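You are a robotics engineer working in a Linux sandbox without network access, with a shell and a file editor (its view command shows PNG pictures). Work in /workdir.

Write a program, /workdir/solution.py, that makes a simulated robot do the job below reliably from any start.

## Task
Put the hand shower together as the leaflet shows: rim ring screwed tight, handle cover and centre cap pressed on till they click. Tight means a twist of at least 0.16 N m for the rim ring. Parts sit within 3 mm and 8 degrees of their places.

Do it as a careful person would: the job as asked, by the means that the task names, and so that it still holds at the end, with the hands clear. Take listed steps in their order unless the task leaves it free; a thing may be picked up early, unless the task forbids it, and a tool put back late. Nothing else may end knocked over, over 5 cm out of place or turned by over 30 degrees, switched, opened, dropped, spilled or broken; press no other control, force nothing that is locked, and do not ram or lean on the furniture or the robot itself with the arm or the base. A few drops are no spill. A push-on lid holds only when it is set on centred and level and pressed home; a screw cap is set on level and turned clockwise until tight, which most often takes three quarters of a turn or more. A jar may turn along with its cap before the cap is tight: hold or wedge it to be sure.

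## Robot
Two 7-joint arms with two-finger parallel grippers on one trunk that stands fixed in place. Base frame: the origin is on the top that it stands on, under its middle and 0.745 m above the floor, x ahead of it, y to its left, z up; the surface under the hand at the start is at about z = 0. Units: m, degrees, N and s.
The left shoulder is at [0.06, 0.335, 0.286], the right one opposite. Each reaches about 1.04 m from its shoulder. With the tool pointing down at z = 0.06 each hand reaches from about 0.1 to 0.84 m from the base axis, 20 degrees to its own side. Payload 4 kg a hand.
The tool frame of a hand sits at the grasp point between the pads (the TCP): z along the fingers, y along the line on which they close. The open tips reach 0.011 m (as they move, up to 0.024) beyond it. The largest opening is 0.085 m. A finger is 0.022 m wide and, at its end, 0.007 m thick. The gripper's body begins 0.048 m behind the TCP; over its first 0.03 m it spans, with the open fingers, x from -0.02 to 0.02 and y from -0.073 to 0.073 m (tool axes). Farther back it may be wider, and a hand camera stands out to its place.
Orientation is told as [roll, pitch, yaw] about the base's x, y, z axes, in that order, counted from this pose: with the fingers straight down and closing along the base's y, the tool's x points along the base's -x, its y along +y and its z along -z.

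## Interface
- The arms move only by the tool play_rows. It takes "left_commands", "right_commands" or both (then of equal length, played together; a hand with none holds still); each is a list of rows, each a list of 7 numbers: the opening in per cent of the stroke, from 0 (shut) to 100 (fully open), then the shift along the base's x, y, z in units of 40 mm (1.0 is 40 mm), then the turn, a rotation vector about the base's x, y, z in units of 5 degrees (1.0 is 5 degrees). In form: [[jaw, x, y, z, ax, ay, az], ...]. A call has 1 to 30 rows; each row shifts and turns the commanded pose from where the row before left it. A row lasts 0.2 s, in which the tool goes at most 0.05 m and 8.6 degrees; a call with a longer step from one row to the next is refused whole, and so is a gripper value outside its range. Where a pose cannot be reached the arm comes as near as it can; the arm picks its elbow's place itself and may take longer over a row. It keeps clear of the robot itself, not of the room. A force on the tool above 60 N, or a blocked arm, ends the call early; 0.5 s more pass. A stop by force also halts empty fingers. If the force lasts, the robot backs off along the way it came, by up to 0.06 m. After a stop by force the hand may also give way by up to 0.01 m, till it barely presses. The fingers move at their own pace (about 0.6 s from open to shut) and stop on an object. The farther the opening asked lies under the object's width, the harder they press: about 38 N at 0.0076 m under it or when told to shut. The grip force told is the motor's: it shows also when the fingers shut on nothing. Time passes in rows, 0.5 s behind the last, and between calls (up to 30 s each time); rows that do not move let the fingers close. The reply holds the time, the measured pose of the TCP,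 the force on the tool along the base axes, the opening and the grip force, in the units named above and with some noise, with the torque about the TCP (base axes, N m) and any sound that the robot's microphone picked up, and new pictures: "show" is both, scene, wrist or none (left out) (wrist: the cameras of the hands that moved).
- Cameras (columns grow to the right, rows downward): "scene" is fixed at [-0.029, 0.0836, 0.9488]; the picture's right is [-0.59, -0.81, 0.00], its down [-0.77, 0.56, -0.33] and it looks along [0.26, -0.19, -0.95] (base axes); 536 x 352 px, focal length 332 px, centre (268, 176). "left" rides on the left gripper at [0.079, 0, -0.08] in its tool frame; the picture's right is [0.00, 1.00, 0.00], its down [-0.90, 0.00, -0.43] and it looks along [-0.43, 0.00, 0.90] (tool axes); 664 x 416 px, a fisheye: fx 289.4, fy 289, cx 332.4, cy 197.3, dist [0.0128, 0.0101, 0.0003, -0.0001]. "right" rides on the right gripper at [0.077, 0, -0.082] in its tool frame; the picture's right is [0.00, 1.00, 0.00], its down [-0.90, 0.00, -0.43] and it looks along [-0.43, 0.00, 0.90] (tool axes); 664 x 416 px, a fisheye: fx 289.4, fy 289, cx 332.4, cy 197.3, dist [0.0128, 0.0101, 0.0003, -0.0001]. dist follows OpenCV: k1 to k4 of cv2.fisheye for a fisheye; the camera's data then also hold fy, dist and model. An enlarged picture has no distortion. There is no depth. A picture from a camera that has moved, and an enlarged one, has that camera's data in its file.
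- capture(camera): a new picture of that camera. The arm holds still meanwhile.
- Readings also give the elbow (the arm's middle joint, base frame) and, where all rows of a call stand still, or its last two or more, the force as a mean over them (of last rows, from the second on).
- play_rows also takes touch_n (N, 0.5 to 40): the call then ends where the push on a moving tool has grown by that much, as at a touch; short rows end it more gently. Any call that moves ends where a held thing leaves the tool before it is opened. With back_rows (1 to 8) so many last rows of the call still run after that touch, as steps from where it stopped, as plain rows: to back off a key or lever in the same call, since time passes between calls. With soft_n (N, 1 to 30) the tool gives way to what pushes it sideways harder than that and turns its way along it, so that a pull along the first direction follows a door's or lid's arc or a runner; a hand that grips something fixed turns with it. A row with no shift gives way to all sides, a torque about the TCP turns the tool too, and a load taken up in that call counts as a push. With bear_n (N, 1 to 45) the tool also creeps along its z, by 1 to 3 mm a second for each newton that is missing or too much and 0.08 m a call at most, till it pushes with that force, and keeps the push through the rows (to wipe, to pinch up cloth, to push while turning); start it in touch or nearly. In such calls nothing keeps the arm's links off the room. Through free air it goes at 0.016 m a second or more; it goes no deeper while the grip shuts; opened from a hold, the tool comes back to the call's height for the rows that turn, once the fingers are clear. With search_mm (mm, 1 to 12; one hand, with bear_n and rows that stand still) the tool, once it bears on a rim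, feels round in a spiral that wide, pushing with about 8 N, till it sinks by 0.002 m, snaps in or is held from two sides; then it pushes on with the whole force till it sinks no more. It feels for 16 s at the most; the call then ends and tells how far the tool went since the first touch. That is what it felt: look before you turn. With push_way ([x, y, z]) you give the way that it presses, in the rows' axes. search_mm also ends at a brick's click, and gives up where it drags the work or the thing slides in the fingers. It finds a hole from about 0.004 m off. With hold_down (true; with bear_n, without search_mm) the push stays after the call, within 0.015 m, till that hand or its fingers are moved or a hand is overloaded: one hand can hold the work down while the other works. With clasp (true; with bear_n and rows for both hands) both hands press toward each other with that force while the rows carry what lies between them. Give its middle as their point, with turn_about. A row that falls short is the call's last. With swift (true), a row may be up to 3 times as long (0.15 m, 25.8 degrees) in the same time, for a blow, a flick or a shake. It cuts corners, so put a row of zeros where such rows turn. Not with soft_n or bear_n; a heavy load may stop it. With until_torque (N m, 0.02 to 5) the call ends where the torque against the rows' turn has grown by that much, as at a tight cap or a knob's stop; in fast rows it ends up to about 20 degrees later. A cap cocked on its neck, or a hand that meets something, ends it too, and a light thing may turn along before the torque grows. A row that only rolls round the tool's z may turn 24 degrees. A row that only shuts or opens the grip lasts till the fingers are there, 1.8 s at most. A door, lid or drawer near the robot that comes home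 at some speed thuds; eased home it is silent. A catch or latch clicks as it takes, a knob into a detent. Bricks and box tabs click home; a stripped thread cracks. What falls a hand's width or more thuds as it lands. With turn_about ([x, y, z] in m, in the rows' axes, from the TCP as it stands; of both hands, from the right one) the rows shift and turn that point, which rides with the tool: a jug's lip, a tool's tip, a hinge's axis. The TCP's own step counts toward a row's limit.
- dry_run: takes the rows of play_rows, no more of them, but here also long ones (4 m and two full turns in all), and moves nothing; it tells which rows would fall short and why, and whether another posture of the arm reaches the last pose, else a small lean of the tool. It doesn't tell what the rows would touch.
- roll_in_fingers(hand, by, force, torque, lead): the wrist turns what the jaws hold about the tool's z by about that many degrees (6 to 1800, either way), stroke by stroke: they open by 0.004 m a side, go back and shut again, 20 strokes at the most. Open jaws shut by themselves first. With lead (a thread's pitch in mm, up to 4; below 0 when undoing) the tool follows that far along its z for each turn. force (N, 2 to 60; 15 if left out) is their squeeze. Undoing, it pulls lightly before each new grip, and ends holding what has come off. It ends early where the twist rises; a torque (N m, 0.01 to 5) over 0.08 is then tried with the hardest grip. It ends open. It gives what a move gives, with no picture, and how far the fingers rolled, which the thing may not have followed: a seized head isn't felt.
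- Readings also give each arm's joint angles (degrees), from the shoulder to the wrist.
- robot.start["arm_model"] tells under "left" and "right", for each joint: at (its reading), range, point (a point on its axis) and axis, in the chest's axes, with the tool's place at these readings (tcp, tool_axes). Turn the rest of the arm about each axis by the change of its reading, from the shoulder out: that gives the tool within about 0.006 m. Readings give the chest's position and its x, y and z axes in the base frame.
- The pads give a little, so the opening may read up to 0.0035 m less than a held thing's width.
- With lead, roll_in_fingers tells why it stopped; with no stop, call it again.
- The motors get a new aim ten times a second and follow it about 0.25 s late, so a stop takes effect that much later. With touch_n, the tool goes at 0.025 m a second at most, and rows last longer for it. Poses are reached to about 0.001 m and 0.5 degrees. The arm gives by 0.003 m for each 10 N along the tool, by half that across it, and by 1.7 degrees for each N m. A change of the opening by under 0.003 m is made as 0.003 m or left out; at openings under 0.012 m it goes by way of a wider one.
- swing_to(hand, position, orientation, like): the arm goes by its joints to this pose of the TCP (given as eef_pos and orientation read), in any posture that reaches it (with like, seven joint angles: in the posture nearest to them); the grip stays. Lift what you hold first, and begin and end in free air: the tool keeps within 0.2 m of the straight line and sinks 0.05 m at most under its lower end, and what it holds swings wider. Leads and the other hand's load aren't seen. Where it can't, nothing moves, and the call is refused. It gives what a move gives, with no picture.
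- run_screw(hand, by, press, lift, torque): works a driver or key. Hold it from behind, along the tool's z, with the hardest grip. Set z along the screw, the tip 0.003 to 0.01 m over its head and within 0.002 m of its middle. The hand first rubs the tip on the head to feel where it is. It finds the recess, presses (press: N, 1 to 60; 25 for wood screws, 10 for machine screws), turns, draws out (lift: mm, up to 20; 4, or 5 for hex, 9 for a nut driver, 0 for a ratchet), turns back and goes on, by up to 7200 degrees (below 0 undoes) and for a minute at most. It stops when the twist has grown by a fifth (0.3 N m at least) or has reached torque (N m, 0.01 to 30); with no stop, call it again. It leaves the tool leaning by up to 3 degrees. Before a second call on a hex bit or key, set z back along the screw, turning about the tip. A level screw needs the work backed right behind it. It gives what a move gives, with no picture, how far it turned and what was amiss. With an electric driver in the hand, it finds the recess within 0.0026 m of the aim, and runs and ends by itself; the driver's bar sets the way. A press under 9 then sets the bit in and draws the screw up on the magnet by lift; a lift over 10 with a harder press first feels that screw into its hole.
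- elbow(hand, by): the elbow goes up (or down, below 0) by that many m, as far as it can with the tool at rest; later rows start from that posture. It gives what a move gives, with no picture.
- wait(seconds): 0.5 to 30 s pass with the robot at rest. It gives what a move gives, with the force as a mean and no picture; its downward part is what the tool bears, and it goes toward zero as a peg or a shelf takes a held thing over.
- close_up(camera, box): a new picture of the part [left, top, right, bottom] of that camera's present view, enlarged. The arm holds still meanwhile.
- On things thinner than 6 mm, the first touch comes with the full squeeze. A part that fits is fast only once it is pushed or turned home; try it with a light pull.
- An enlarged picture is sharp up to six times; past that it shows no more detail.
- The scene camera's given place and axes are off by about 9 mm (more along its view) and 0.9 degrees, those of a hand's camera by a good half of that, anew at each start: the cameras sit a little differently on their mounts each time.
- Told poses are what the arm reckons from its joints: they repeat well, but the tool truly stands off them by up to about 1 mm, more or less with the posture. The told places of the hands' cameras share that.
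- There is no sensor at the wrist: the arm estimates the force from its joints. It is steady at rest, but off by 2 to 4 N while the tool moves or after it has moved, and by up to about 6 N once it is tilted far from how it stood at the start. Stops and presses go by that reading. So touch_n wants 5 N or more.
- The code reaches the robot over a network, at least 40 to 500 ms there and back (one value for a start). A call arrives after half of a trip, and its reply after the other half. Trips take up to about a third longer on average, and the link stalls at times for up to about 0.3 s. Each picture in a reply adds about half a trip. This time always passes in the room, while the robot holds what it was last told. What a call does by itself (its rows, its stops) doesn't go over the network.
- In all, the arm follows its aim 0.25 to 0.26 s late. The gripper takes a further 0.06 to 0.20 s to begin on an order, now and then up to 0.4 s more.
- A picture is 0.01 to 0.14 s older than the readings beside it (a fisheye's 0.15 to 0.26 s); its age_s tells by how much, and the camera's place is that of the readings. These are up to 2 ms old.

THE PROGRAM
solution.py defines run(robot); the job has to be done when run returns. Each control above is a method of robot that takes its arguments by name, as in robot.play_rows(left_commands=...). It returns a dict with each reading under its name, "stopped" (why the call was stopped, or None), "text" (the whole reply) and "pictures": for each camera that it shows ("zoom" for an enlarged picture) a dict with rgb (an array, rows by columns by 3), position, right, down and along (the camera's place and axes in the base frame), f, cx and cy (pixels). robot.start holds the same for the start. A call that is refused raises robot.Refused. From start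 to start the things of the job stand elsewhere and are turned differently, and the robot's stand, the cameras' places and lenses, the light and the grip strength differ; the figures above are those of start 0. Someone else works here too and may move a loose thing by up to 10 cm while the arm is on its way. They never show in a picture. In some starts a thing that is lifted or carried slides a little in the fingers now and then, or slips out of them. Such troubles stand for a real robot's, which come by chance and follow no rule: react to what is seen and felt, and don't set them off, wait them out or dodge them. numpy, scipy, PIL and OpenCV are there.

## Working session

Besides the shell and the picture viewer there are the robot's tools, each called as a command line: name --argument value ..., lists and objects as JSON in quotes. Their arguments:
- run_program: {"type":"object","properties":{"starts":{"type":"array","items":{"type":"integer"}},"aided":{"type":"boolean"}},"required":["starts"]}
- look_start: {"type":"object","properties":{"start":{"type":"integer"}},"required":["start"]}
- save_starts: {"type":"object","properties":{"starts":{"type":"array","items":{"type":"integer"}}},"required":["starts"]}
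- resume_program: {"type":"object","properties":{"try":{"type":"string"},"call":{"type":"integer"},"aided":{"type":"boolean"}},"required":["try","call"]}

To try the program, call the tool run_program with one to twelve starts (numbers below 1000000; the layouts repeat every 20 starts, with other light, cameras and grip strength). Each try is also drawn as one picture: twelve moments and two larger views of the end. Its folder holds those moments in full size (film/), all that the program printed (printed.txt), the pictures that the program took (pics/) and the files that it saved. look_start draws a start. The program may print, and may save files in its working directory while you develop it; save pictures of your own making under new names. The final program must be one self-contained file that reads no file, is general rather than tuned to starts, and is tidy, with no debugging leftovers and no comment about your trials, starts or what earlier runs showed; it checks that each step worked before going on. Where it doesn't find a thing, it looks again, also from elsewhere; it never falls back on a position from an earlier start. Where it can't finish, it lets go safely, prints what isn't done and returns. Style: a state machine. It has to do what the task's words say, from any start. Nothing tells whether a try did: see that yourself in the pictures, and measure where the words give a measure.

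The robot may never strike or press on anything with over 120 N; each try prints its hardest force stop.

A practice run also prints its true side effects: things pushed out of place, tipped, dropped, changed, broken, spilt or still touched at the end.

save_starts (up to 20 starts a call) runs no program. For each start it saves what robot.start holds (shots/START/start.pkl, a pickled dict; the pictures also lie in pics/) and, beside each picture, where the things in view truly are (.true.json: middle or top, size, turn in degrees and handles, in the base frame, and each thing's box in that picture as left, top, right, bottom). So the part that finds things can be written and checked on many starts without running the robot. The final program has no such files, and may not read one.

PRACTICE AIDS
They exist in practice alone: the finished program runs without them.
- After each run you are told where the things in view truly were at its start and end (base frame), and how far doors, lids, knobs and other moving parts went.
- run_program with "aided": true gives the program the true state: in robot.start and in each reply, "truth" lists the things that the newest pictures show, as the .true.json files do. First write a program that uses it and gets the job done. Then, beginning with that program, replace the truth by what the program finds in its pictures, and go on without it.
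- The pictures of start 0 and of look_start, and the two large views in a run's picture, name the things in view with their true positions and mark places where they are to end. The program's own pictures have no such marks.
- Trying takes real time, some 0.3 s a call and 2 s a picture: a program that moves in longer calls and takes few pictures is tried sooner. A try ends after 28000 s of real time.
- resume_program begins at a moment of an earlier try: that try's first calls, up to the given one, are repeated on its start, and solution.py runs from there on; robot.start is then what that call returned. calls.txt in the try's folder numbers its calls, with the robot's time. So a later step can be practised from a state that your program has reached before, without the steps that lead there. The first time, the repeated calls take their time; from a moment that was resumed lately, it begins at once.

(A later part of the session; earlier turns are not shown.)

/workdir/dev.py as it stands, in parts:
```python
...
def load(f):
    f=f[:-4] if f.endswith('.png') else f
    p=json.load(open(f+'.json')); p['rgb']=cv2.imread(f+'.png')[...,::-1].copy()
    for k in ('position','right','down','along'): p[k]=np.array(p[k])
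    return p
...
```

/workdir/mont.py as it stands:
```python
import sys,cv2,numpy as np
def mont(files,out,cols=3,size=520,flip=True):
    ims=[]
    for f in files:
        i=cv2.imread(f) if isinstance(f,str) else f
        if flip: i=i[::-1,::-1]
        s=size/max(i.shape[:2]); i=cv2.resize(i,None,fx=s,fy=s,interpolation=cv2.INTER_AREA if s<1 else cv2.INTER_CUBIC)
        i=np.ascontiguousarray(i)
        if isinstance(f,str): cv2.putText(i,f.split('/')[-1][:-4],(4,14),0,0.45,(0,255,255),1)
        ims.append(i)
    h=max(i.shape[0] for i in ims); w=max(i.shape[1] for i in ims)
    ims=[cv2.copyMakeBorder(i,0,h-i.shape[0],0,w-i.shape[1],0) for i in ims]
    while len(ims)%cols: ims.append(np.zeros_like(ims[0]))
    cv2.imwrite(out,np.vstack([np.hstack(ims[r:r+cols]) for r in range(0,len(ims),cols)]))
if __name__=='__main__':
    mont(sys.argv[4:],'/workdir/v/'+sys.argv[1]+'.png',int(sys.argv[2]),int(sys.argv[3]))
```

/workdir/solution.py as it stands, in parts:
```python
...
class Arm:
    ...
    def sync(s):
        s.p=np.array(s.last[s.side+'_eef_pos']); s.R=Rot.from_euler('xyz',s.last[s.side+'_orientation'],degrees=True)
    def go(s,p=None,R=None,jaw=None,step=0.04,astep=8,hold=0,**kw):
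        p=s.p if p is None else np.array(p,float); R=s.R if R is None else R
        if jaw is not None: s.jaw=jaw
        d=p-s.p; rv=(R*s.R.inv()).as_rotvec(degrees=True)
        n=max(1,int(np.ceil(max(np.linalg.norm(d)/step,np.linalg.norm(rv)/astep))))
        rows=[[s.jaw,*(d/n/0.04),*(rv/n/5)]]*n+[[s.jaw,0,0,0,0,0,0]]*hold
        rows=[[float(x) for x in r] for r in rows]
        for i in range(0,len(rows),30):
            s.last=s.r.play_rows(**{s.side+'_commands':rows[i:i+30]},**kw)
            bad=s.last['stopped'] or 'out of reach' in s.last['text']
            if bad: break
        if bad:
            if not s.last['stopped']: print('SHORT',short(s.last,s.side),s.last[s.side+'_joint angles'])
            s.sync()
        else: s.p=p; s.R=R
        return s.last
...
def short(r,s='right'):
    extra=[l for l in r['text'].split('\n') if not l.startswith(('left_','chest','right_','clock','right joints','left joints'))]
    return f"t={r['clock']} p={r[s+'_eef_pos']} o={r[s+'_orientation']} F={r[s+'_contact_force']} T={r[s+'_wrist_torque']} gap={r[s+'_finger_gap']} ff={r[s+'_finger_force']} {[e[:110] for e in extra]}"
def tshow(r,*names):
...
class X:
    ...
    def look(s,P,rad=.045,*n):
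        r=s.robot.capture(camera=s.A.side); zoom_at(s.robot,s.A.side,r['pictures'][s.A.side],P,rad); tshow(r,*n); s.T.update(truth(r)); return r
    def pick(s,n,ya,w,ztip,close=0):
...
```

View /workdir/v/a.png

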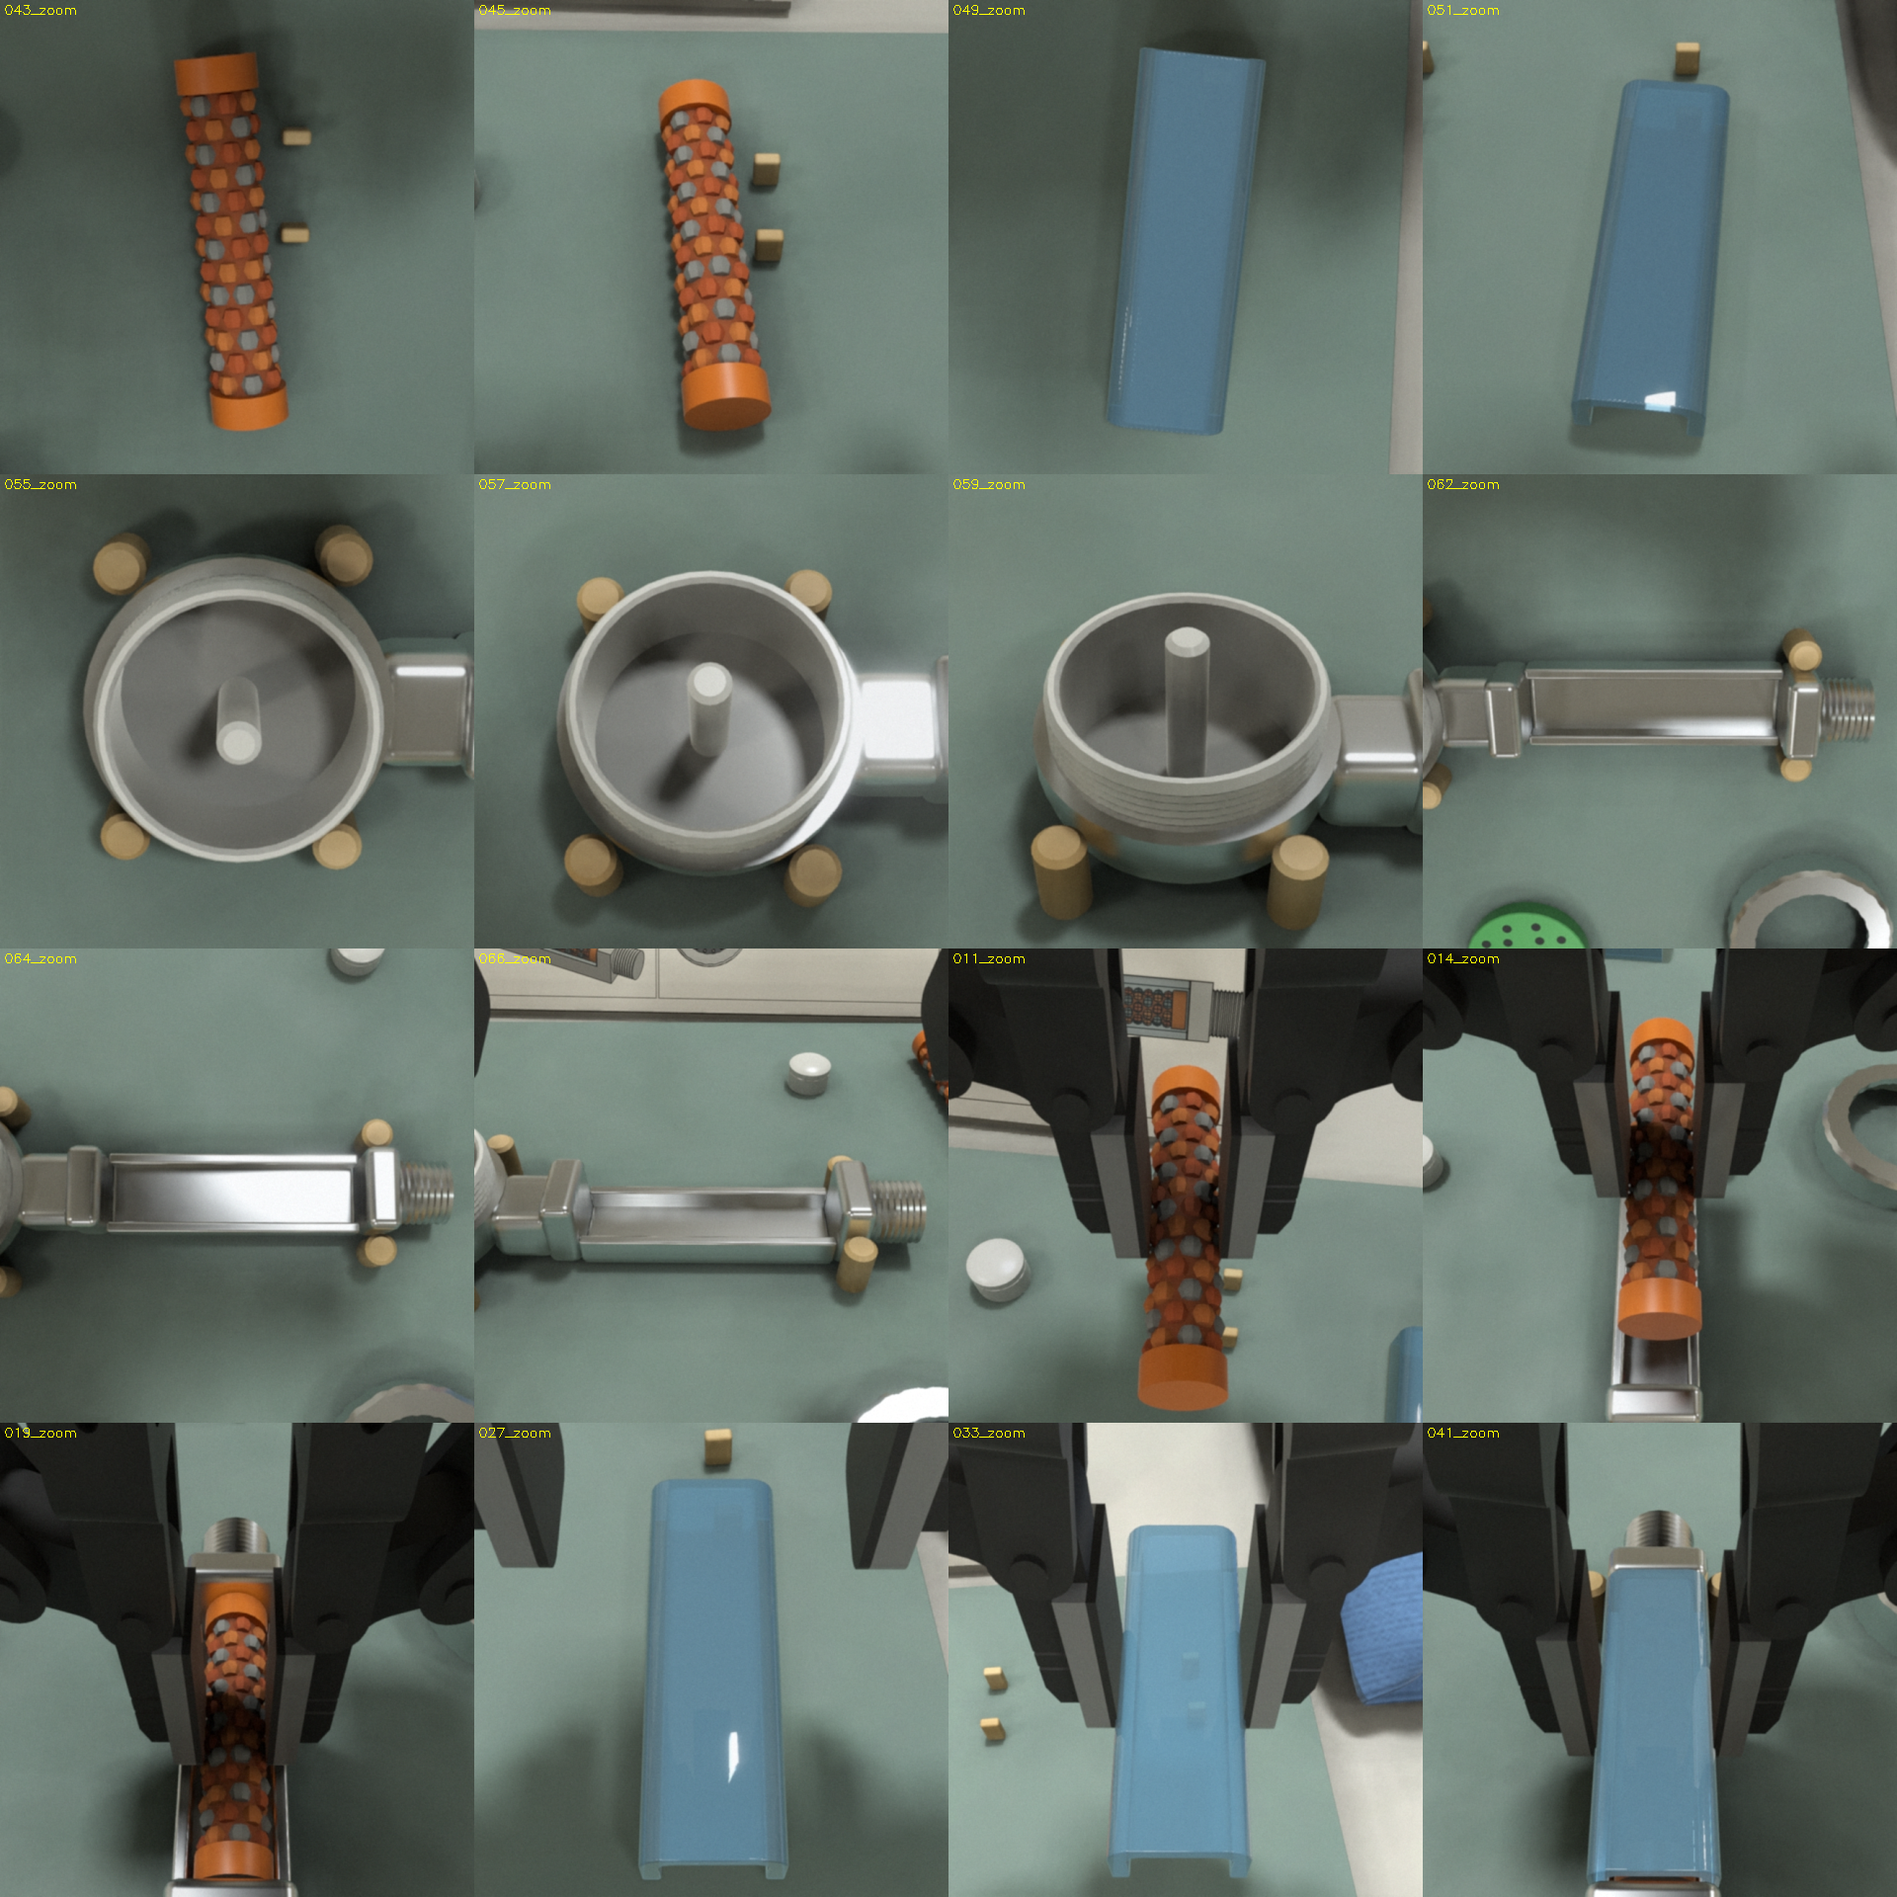

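```bash
cd /workdir; mkdir -p src; cat > src/10_core.py <<'EOF'
"""Assembles the hand shower on its board, in the order of the leaflet.

Lengths are in metres and angles in degrees. A hand's "heading" is the way in which its camera
sticks out; the fingers close across it. The board's frame has u along the shower's handle and
v toward the leaflet.
"""
import re
from dataclasses import dataclass, field

import cv2
import numpy as np
from scipy.ndimage import map_coordinates
from scipy.optimize import least_squares
from scipy.spatial.transform import Rotation

MM = 0.001


def wrap(angle):
    return (angle + 180.0) % 360.0 - 180.0


def way(angle):
    return np.array([np.cos(np.radians(angle)), np.sin(np.radians(angle))])


def bearing(vector):
    return float(np.degrees(np.arctan2(vector[1], vector[0])))


def at(xy, z):
    return np.array([xy[0], xy[1], z], float)


def about_z(angle):
    return Rotation.from_euler('z', angle, degrees=True)


# ---------------------------------------------------------------- the hands

STROKE = 0.0853
REACH = (0.255, 0.70)
ROLL_LIMIT = 120.0
HIGH_Z = 0.36
TRAVEL_Z = 0.11


def tip_length(gap):
    """How far the fingertips reach beyond the TCP at this opening."""
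    return np.sqrt(0.0571 ** 2 - (gap / 2 - 0.0049) ** 2) - 0.0322


class Hand:
    """One arm with the tool pointing down, and the camera that rides on it."""

    def __init__(self, robot, side):
        self.robot, self.side = robot, side
        self.sign = 1.0 if side == 'left' else -1.0
        self.shoulder = np.array([0.06, 0.335 * self.sign])
        self.jaw = 100.0
        self.mount = np.zeros(6)
        self.calibrated = False
        self.parked = False
        self.read(robot.start)
        self.resync()
        first = Picture(robot.start['pictures'][side])
        self.lens = first
        self.lens_place = self.turn.inv().apply(first.place - self.place)
        self.lens_axes = self.turn.inv().as_matrix() @ first.axes

    def read(self, reply):
        self.text = reply['text']
        self.place = np.array(reply[self.side + '_eef_pos'], float)
        self.turn = Rotation.from_euler('xyz', reply[self.side + '_orientation'], degrees=True)
        self.force = np.array(reply[self.side + '_contact_force'], float)
        self.gap = reply[self.side + '_finger_gap']
        self.squeeze = reply[self.side + '_finger_force']

    def resync(self):
        self.aim, self.aim_turn = self.place.copy(), self.turn

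    @property
    def heading(self):
        return bearing(self.turn.apply([-1.0, 0.0, 0.0]))

    def span(self, xy):
        return float(np.linalg.norm(np.asarray(xy)[:2] - self.shoulder))

    def reaches(self, xy):
        return REACH[0] <= self.span(xy) <= REACH[1]

    def azimuth(self, xy):
        return bearing(np.asarray(xy)[:2] - self.shoulder)

    def roll(self, xy, heading):
        """The wrist's turn from its middle, where the camera points away from the shoulder."""
        return wrap(heading - self.azimuth(xy))

    def play(self, poses, rest=0, **options):
        """Runs through (place, turn) poses, one a row. Returns why it ended early, or None."""
        poses = list(poses) + [poses[-1]] * rest
        for first in range(0, len(poses), 30):
            start, rows = self.aim.copy(), []
            for place, turn in poses[first:first + 30]:
                spin = (turn * self.aim_turn.inv()).as_rotvec(degrees=True)
                rows.append([float(x) for x in (self.jaw, *((place - self.aim) / 0.04), *(spin / 5.0))])
                self.aim, self.aim_turn = np.array(place, float), turn
            reply = self.robot.play_rows(**{self.side + '_commands': rows}, **options)
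            self.read(reply)
            line = self.aim - start
            if "lies on the row's line" in self.text and np.linalg.norm(line) > 0:
                line /= np.linalg.norm(line)
                self.aim = start + line * ((self.place - start) @ line)
                return reply['stopped']
            if reply['stopped'] or 'out of reach' in self.text:
                self.resync()
                return reply['stopped'] or 'out of reach'
        return None

    def move(self, xy=None, z=None, heading=None, gap=None, step=0.04, rest=0, **options):
        """A straight move; the wrist turns the way that keeps it off its limit."""
        goal = at(self.aim if xy is None else xy, self.aim[2] if z is None else z)
        if gap is not None:
            self.jaw = float(np.clip(100.0 * gap / STROKE, 0.0, 100.0))
        now = bearing(self.aim_turn.apply([-1.0, 0.0, 0.0]))
        sweep = 0.0
        if heading is not None:
            sweep = (wrap(self.azimuth(goal) - self.azimuth(self.aim))
                     + self.roll(goal, heading) - self.roll(self.aim, now))
        count = int(max(1, np.ceil(np.linalg.norm(goal - self.aim) / step), np.ceil(abs(sweep) / 8.0)))
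        shares = np.arange(1, count + 1) / count
        poses = [(self.aim + (goal - self.aim) * s, about_z(now + sweep * s + 180.0)) for s in shares]
        return self.play(poses, rest, **options)

    def grip(self, gap):
        return self.move(gap=gap, rest=2)

    def swing(self, xy, heading):
        """Goes by the joints to a high pose, with the elbow up and in the arm's own plane."""
        span, rise, upper, fore = self.span(xy), HIGH_Z + 0.0235, 0.4208, 0.3143
        far = np.hypot(span, rise)
        elbow = np.degrees(np.arccos(np.clip((far ** 2 - upper ** 2 - fore ** 2) / (2 * upper * fore), -1, 1)))
        lean = np.degrees(np.arctan2(span, rise)
                          - np.arccos(np.clip((far ** 2 + upper ** 2 - fore ** 2) / (2 * upper * far), -1, 1)))
        like = (-self.sign * self.azimuth(xy), lean, 0.0, elbow, 0.0, 180.0 - lean - elbow,
                -self.sign * self.roll(xy, heading))
        self.read(self.robot.swing_to(hand=self.side, position=[float(x) for x in at(xy, HIGH_Z)],
                                      orientation=[0.0, 0.0, float(wrap(heading + 180.0))],
                                      like=[float(q) for q in like]))
        self.aim, self.aim_turn = at(xy, HIGH_Z), about_z(heading + 180.0)
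        if np.linalg.norm(self.place - self.aim) > 4 * MM:
            self.resync()

    def park(self):
        if not self.parked:
            self.move(z=max(HIGH_Z, self.aim[2]))
            outward = 50.0 * self.sign
            self.swing(self.shoulder + 0.32 * way(outward), outward)
            self.parked = True

    def view(self, centre, radius):
        """An enlarged picture of a ball in the room, or of the whole view without a centre."""
        if centre is None:
            return Picture(self.robot.capture(camera=self.side)['pictures'][self.side], self.mount)
        lens = self.lens.posed(self.place + self.turn.apply(self.lens_place), self.turn.as_matrix() @ self.lens_axes)
        lens = lens.corrected(self.mount)
        middle = lens.project(centre)[0]
        half = max(lens.f * np.arctan(radius / np.linalg.norm(centre - lens.place)), 20.0)
        size = np.array(lens.rgb.shape[1::-1])
        low = np.clip(middle - half, 0, size - 40)
        high = np.clip(middle + half, low + 40, size)
        reply = self.robot.close_up(camera=self.side, box=[int(x) for x in (*low, *high)])
        return Picture(reply['pictures']['zoom'], self.mount, lens.told_axes)
EOF
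cat > src/20_picture.py <<'EOF'


# ---------------------------------------------------------------- pictures

class Picture:
    """A picture with its camera. `mount` corrects the told place and axes of a hand's camera."""

    def __init__(self, data, mount=None, mount_axes=None):
        self.rgb = np.asarray(data['rgb'])
        self.f, self.fy = data['f'], data.get('fy') or data['f']
        self.cx, self.cy = data['cx'], data['cy']
        self.dist = data['dist'] if data.get('model') == 'fisheye' else None
        self.told_place = np.array(data['position'], float)
        self.told_axes = np.array([data['right'], data['down'], data['along']], float).T
        self.mount_axes = self.told_axes if mount_axes is None else mount_axes
        self.layers = {}
        self.correct(np.zeros(6) if mount is None else mount)

    def correct(self, mount):
        self.place = self.told_place + self.mount_axes @ mount[:3]
        self.axes = Rotation.from_rotvec(self.mount_axes @ mount[3:]).as_matrix() @ self.told_axes

    def corrected(self, mount):
        other = object.__new__(Picture)
        other.__dict__.update(self.__dict__)
        other.correct(mount)
        return other

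    def posed(self, place, axes):
        other = self.corrected(np.zeros(6))
        other.told_place = other.place = place
        other.told_axes = other.mount_axes = other.axes = axes
        return other

    def project(self, points):
        x, y, z = ((np.atleast_2d(points) - self.place) @ self.axes).T
        if self.dist is None:
            scale = 1.0 / np.maximum(z, 1e-6)
        else:
            radius = np.hypot(x, y) + 1e-12
            angle = np.arctan2(radius, z)
            scale = angle * (1 + sum(k * angle ** (2 * i + 2) for i, k in enumerate(self.dist))) / radius
        return np.stack([self.cx + self.f * x * scale, self.cy + self.fy * y * scale], axis=1)
EOF
cat > src/collect.py <<'EOF'


def run(robot):
    import json
    log=[]
    def note(tag,pic,hand,**kw):
        i=len(log); cv2.imwrite(f'd{i:02d}.png',pic.rgb[...,::-1])
        log.append(dict(tag=tag,side=hand.side,f=pic.f,fy=pic.fy,cx=pic.cx,cy=pic.cy,dist=None if pic.dist is None else list(pic.dist),place=pic.told_place.tolist(),axes=pic.told_axes.tolist(),mount_axes=pic.mount_axes.tolist(),tcp=hand.place.tolist(),turn=hand.turn.as_quat().tolist(),gap=hand.gap,**kw))
    T={t['name']:t for t in robot.start['truth']}
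    L,R=Hand(robot,'left'),Hand(robot,'right')
    for h in (L,R): h.move(z=max(HIGH_Z,h.aim[2]))
    R.park(); L.swing(np.array([.30,-.05]),20)
    r=robot.capture(camera='left'); T.update({t['name']:t for t in r['truth']})
    note('lookout',Picture(r['pictures']['left']),L)
    b=T['hand shower board']; B=np.array(b['centre'][:2]); a=b['yaw']; u,v=way(a),way(a+90)
    L.move(B-.03*v,.30,a+90)
    r=robot.capture(camera='left'); T.update({t['name']:t for t in r['truth']})
    note('over',Picture(r['pictures']['left']),L)
    for k in (-1,0,1): note('survey',L.view(at(B+k*.22*u,.015),.19),L)
    cup=np.array(T['shower body']['centre'][:2])-.067*u
    cur=L
    def use(h,xy):
        nonlocal cur
        if h is not cur:
            cur.park(); h.swing(cup,h.azimuth(cup)); h.parked=False; cur=h
    def calib(h):
        use(h,cup); az=h.azimuth(cup)
        for roll,back,z in ((0,.06,.20),(0,.0,.09),(-85,0,.09),(85,0,.09),(85,.06,.10)):
            print(h.move(cup-back*way(az+roll),z,az+roll,gap=.085)); note('cup',h.view(at(cup,.04),.048),h)
        hd=min((a+90,a-90),key=lambda x:abs(h.roll(cup,x)))
        mid=cup+.097*u
        if h.reaches(mid-.06*way(hd)):
            h.move(mid-.06*way(hd),.11,hd); note('handle',h.view(at(mid,.025),.07),h)
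        hd=min((a,a-180),key=lambda x:abs(h.roll(mid,x)))
        if h.reaches(mid-.04*way(hd)):
            h.move(mid-.04*way(hd),.11,hd); note('handle',h.view(at(mid,.025),.07),h)
    names=['bead cartridge','handle cover','swirl wheel','spreader plate','nozzle plate','rim seal','rim ring','centre cap']
    calib(L); left=[]
    for h in (L,R):
        if h is R: calib(R)
        for n in (names if h is L else left):
            P=np.array(T[n]['centre'])
            if not h.reaches(P) or (h is L and R.reaches(P) and n in('swirl wheel','rim ring','handle cover')): left.append(n); continue
            hd=h.azimuth(P)+np.random.default_rng(len(log)).uniform(-50,50)
            if n in names[:2]: hd=min((T[n]['yaw'],T[n]['yaw']+180),key=lambda x:abs(h.roll(P,x)))
            s=h.move(P[:2],.11,hd)
            if s: print(n,s)
            note(n,h.view(P,.065),h)
    json.dump(dict(log=log,truth=T),open('log.json','w'))
EOF
cat src/10_core.py src/20_picture.py src/collect.py > solution.py
```

```text
(no output)
```

run_program --starts '[20,21]' --aided true

```text
start 20: the program ran to its end; ended at 83 s after 54 calls; force stops 0; side effects: none; picture: runs/025_start20/film.png
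truly, at the start (base frame, m): bead cartridge middle [0.158, -0.166, 0.02], turned 94.0 degrees; swirl wheel middle [0.133, 0.158, 0.015], turned -165.0 degrees; spreader plate middle [0.313, -0.067, 0.016], turned -22.0 degrees; nozzle plate middle [0.146, 0.093, 0.018], turned 9.0 degrees; rim seal middle [0.215, 0.165, 0.022], turned -90.0 degrees; handle cover middle [0.26, -0.25, 0.019], turned 142.0 degrees; rim ring middle [0.151, 0.008, 0.019], turned -88.0 degrees; centre cap middle [0.174, -0.232, 0.018], turned 179.0 degrees; hand shower leaflet middle [0.506, -0.041, 0.133], turned -90.0 degrees; blue pyjama top middle [0.464, -0.46, 0.039], its own corners (two of the hem, then the upper outer ends) [[0.32, -0.581, 0.002], [0.608, -0.58, 0.002], [0.534, -0.481, 0.047], [0.396, -0.476, 0.047]], the middle of its top edge [0.465, -0.56, 0.047], 43% lying open; folded pyjama top middle [0.458, -0.467, 0.031], turned -89.0 degrees; folded pyjama top middle [0.464, -0.472, 0.01], turned -91.0 degrees; hand shower board middle [0.26, -0.06, 0.015], turned -90.0 degrees; shower body middle [0.24, -0.092, 0.033], turned -90.0 degrees
truly, at the end (base frame, m): bead cartridge middle [0.158, -0.166, 0.02], turned 94.0 degrees; swirl wheel middle [0.133, 0.158, 0.015], turned -165.0 degrees; spreader plate middle [0.313, -0.067, 0.016], turned -22.0 degrees; nozzle plate middle [0.146, 0.093, 0.018], turned 9.0 degrees; rim seal middle [0.215, 0.165, 0.022], turned -90.0 degrees; handle cover middle [0.26, -0.25, 0.019], turned 142.0 degrees; rim ring middle [0.151, 0.008, 0.019], turned -88.0 degrees; centre cap middle [0.174, -0.232, 0.018], turned 179.0 degrees; shower body middle [0.24, -0.092, 0.033], turned -90.0 degrees; hand shower board middle [0.26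, -0.06, 0.015], turned -90.0 degrees; hand shower leaflet middle [0.506, -0.041, 0.133], turned -90.0 degrees
None
None
None
None
None
None
None
None
None
None

start 21: the program ran to its end; ended at 114 s after 58 calls; force stops 0; side effects: none; picture: runs/025_start21/film.png
truly, at the start (base frame, m): bead cartridge middle [0.524, -0.223, 0.02], turned -129.0 degrees; swirl wheel middle [0.21, 0.067, 0.016], turned 165.0 degrees; spreader plate middle [0.289, -0.238, 0.016], turned 139.0 degrees; nozzle plate middle [0.323, 0.013, 0.018], turned -60.0 degrees; rim seal middle [0.177, -0.014, 0.022], turned -45.0 degrees; handle cover middle [0.552, -0.299, 0.019], turned -141.0 degrees; rim ring middle [0.374, -0.303, 0.019], turned 79.0 degrees; centre cap middle [0.491, -0.166, 0.018], turned 2.0 degrees; hand shower leaflet middle [0.53, 0.044, 0.133], turned -47.0 degrees; shower body middle [0.376, -0.178, 0.033], turned -45.0 degrees; hand shower board middle [0.368, -0.142, 0.015], turned -45.0 degrees
truly, at the end (base frame, m): bead cartridge middle [0.524, -0.223, 0.02], turned -129.0 degrees; swirl wheel middle [0.21, 0.067, 0.016], turned 165.0 degrees; spreader plate middle [0.289, -0.238, 0.016], turned 139.0 degrees; nozzle plate middle [0.323, 0.013, 0.018], turned -60.0 degrees; rim seal middle [0.177, -0.014, 0.022], turned -45.0 degrees; handle cover middle [0.552, -0.299, 0.019], turned -141.0 degrees; rim ring middle [0.374, -0.303, 0.019], turned 79.0 degrees; centre cap middle [0.491, -0.166, 0.018], turned 2.0 degrees; shower body middle [0.376, -0.178, 0.033], turned -45.0 degrees; hand shower board middle [0.368, -0.142, 0.015], turned -45.0 degrees; hand shower leaflet middle [0.53, 0.044, 0.133], turned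 -47.0 degrees; blue pyjama top middle [0.794, -0.28, 0.039], its own corners (two of the hem, then the upper outer ends) [[0.778, -0.468, 0.002], [0.981, -0.263, 0.002], [0.859, -0.246, 0.047], [0.758, -0.34, 0.047]], the middle of its top edge [0.866, -0.35, 0.047], 43% lying open; folded pyjama top middle [0.804, -0.288, 0.01], turned -46.0 degrees
None
None
None
None
None
None
None
None
None
None
```

```bash
cd /workdir; ls runs/025_start20 | tr '\n' ' '
```

```text
calls.txt d00.png d01.png d02.png d03.png d04.png d05.png d06.png d07.png d08.png d09.png d10.png d11.png d12.png d13.png d14.png d15.png d16.png d17.png d18.png d19.png d20.png d21.png d22.png d23.png d24.png film film.png log.json pics printed.txt solution.py 
```

```bash
cd /workdir; ls -l --time-style=full-iso runs/025_start2?/{d00.png,d05.png,d24.png,log.json,film.png,solution.py} runs/025_start20/pics/*.png | awk '{print $7,$9}' | cut -c1-8,19- | tr '\n' ' '; uptime; python3 mont.py a 5 380 runs/025_start20/d??.png
```

```text
09:07:50 runs/025_start20/d00.png 09:08:15 runs/025_start20/d05.png 09:11:42 runs/025_start20/d24.png 00:00:00 runs/025_start20/film.png 09:11:42 runs/025_start20/log.json 00:00:00 runs/025_start20/pics/000_left.png 00:00:00 runs/025_start20/pics/000_right.png 00:00:00 runs/025_start20/pics/000_scene.png 00:00:00 runs/025_start20/pics/008_left.png 00:00:00 runs/025_start20/pics/010_left.png 00:00:00 runs/025_start20/pics/011_zoom.png 00:00:00 runs/025_start20/pics/012_zoom.png 00:00:00 runs/025_start20/pics/013_zoom.png 00:00:00 runs/025_start20/pics/015_zoom.png 00:00:00 runs/025_start20/pics/018_zoom.png 00:00:00 runs/025_start20/pics/020_zoom.png 00:00:00 runs/025_start20/pics/023_zoom.png 00:00:00 runs/025_start20/pics/025_zoom.png 00:00:00 runs/025_start20/pics/027_zoom.png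 00:00:00 runs/025_start20/pics/030_zoom.png 00:00:00 runs/025_start20/pics/032_zoom.png 00:00:00 runs/025_start20/pics/034_zoom.png 00:00:00 runs/025_start20/pics/037_zoom.png 00:00:00 runs/025_start20/pics/039_zoom.png 00:00:00 runs/025_start20/pics/041_zoom.png 00:00:00 runs/025_start20/pics/049_zoom.png 00:00:00 runs/025_start20/pics/051_zoom.png 00:00:00 runs/025_start20/pics/054_zoom.png 00:00:00 runs/025_start20/pics/057_zoom.png 00:00:00 runs/025_start20/pics/059_zoom.png 00:00:00 runs/025_start20/pics/061_zoom.png 00:00:00 runs/025_start20/pics/063_zoom.png 00:00:00 runs/025_start20/pics/066_zoom.png 09:06:40 runs/025_start20/solution.py 09:07:50 runs/025_start21/d00.png 09:08:28 runs/025_start21/d05.png 09:12:42 runs/025_start21/d24.png 00:00:00 runs/025_start21/film.png 09:13:08 runs/025_start21/log.json 09:06:38 runs/025_start21/solution.py  09:13:41 up  3:05,  0 users,  load average: 0.00, 0.01, 0.00
```

View /workdir/v/a.png

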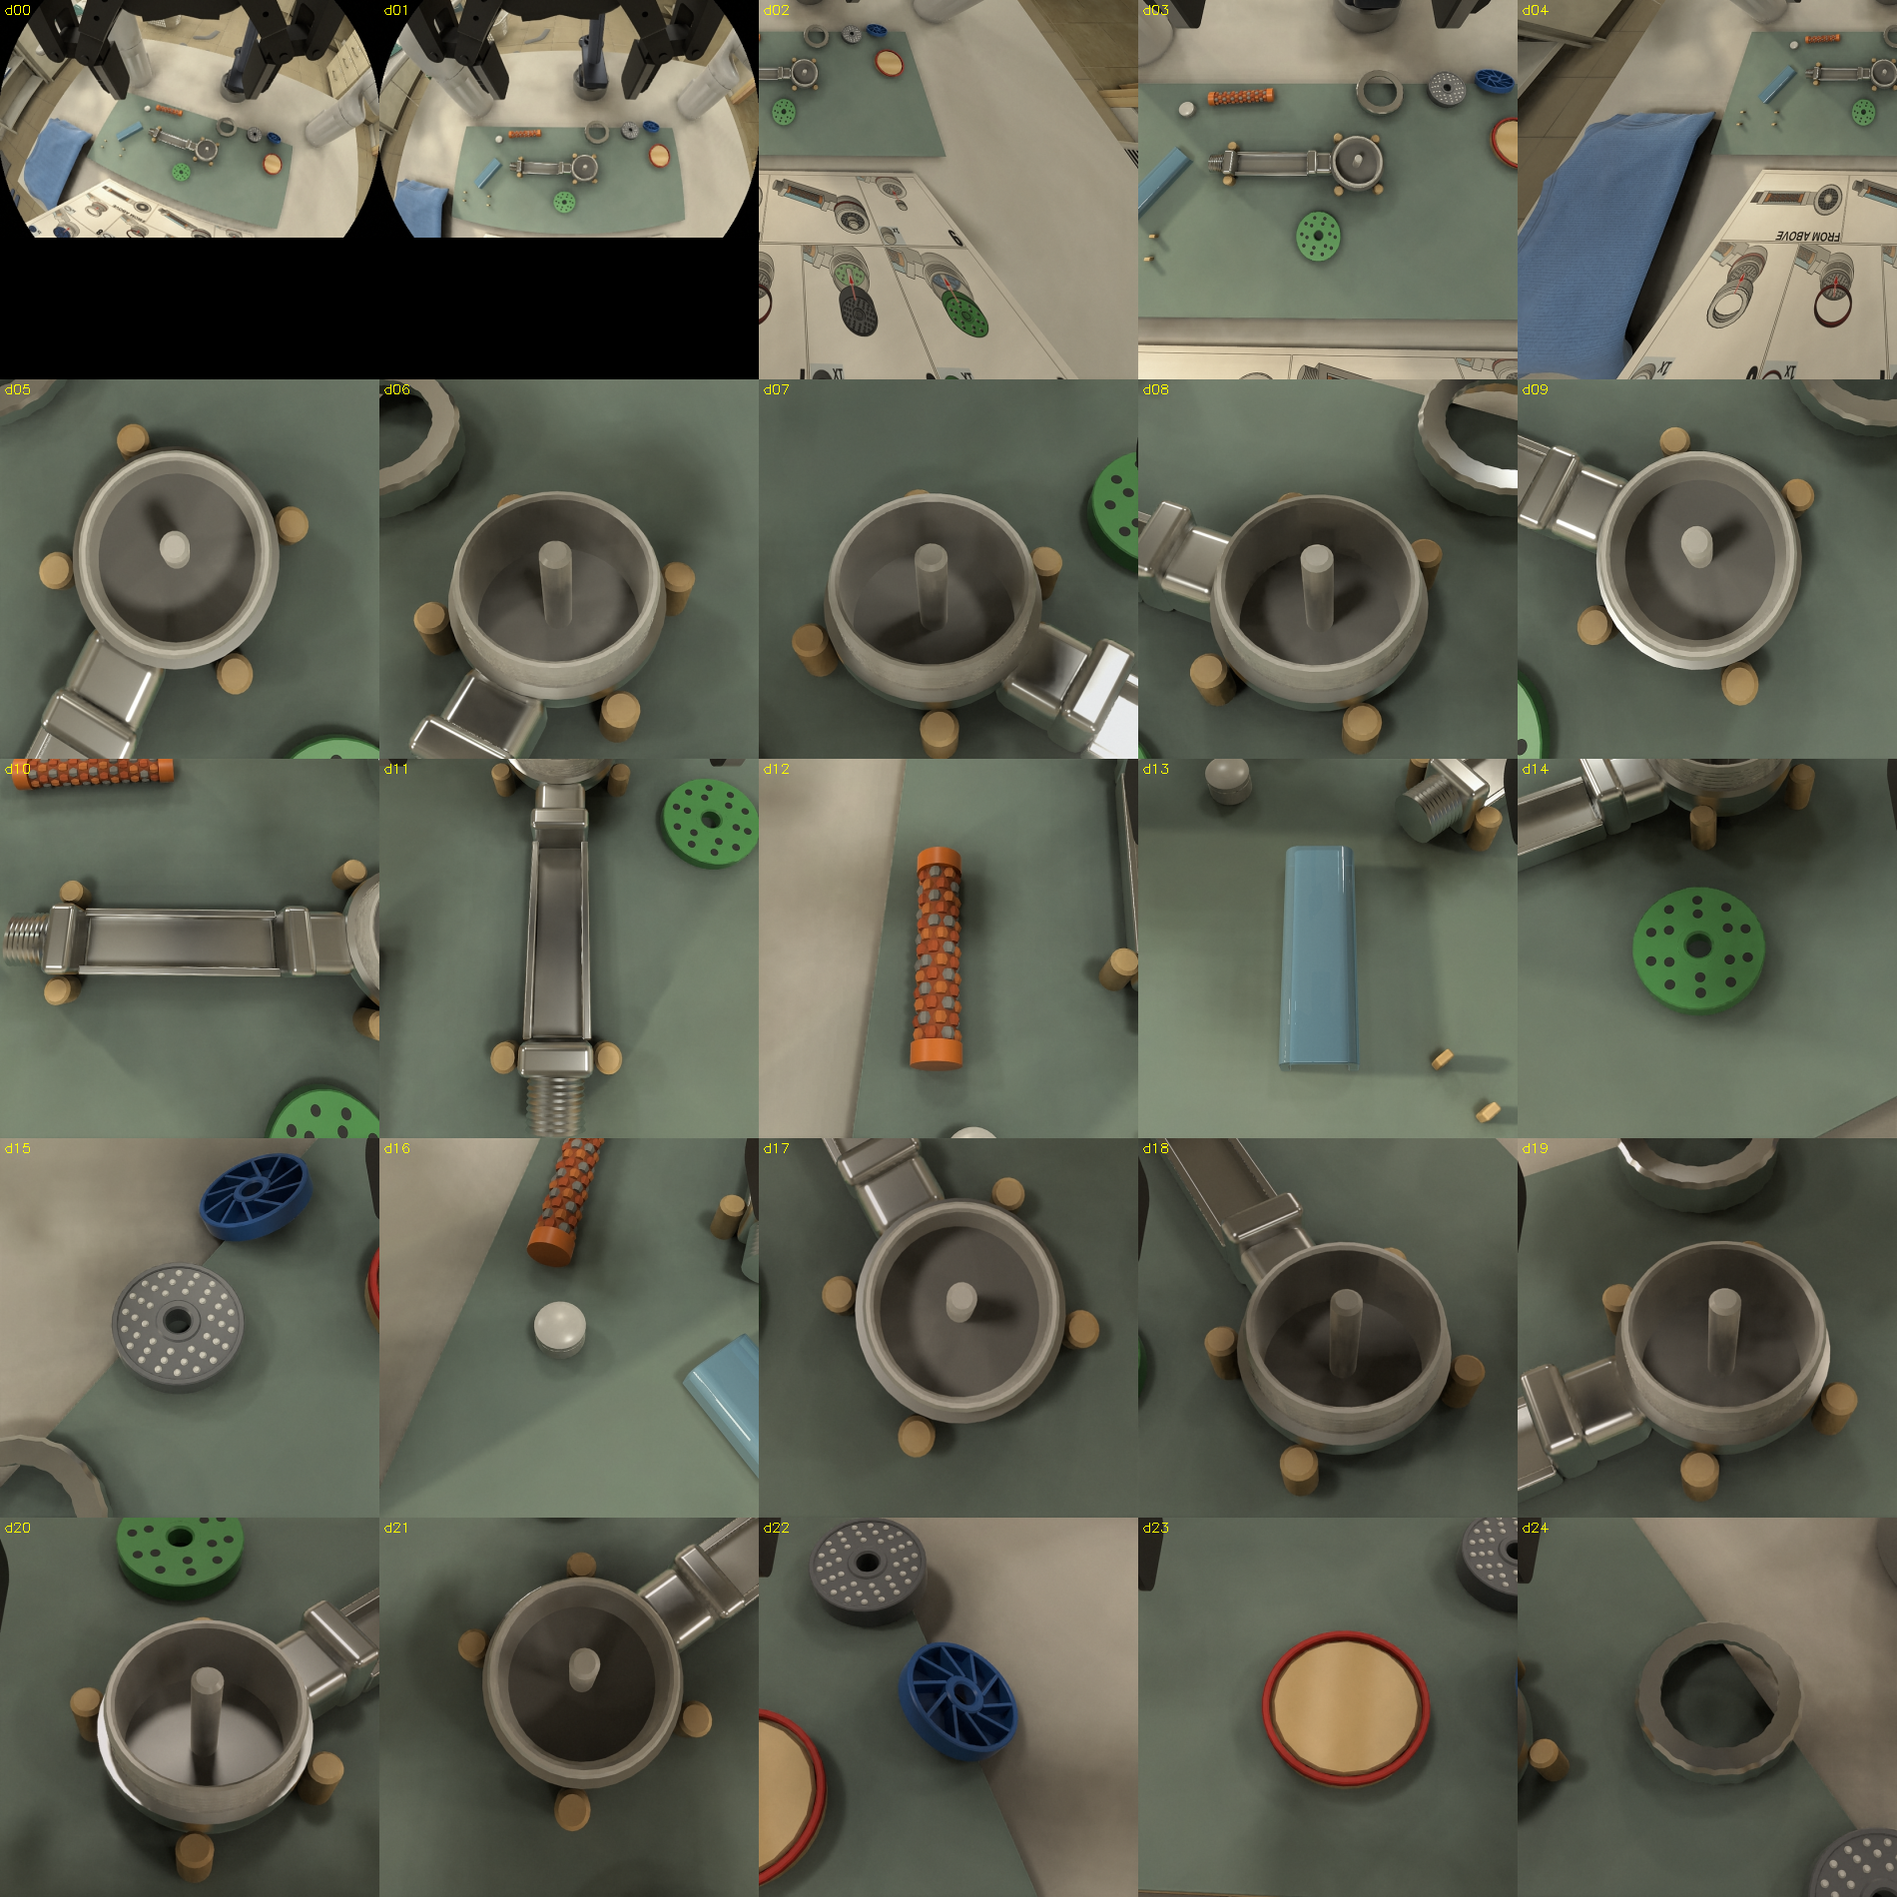

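```bash
cd /workdir; python3 - <<'EOF'
import json,numpy as np
L=json.load(open('runs/025_start20/log.json'))['log']
for l in L[1:8]: print(l['tag'],round(l['f']),round(l['cx']),round(l['cy']),np.abs(np.array(l['axes'])-l['mount_axes']).max().round(5))
EOF
sed -i 's/print(h.move(cup-back\*way(az+roll),z,az+roll,gap=.085));/h.move(cup-back*way(az+roll),z,az+roll,gap=.085);/; s/    for k in (-1,0,1): note(.survey.,L.view(at(B+k\*.22\*u,.015),.19),L)/    for k in (-1,1): note("survey",L.view(at(B+k*.15*u,.015),.165),L)/' src/collect.py; cat src/10_core.py src/20_picture.py src/collect.py > solution.py; grep -n "survey\|note('cup" solution.py
```

```text
over 289 332 197 0.0
survey 286 612 612 0.00215
survey 541 334 526 0.00255
survey 286 51 613 0.00285
cup 1402 334 930 0.00346
cup 995 330 245 0.00354
cup 1003 340 248 0.0015
235:    for k in (-1,1): note("survey",L.view(at(B+k*.15*u,.015),.165),L)
245:            h.move(cup-back*way(az+roll),z,az+roll,gap=.085); note('cup',h.view(at(cup,.04),.048),h)
```

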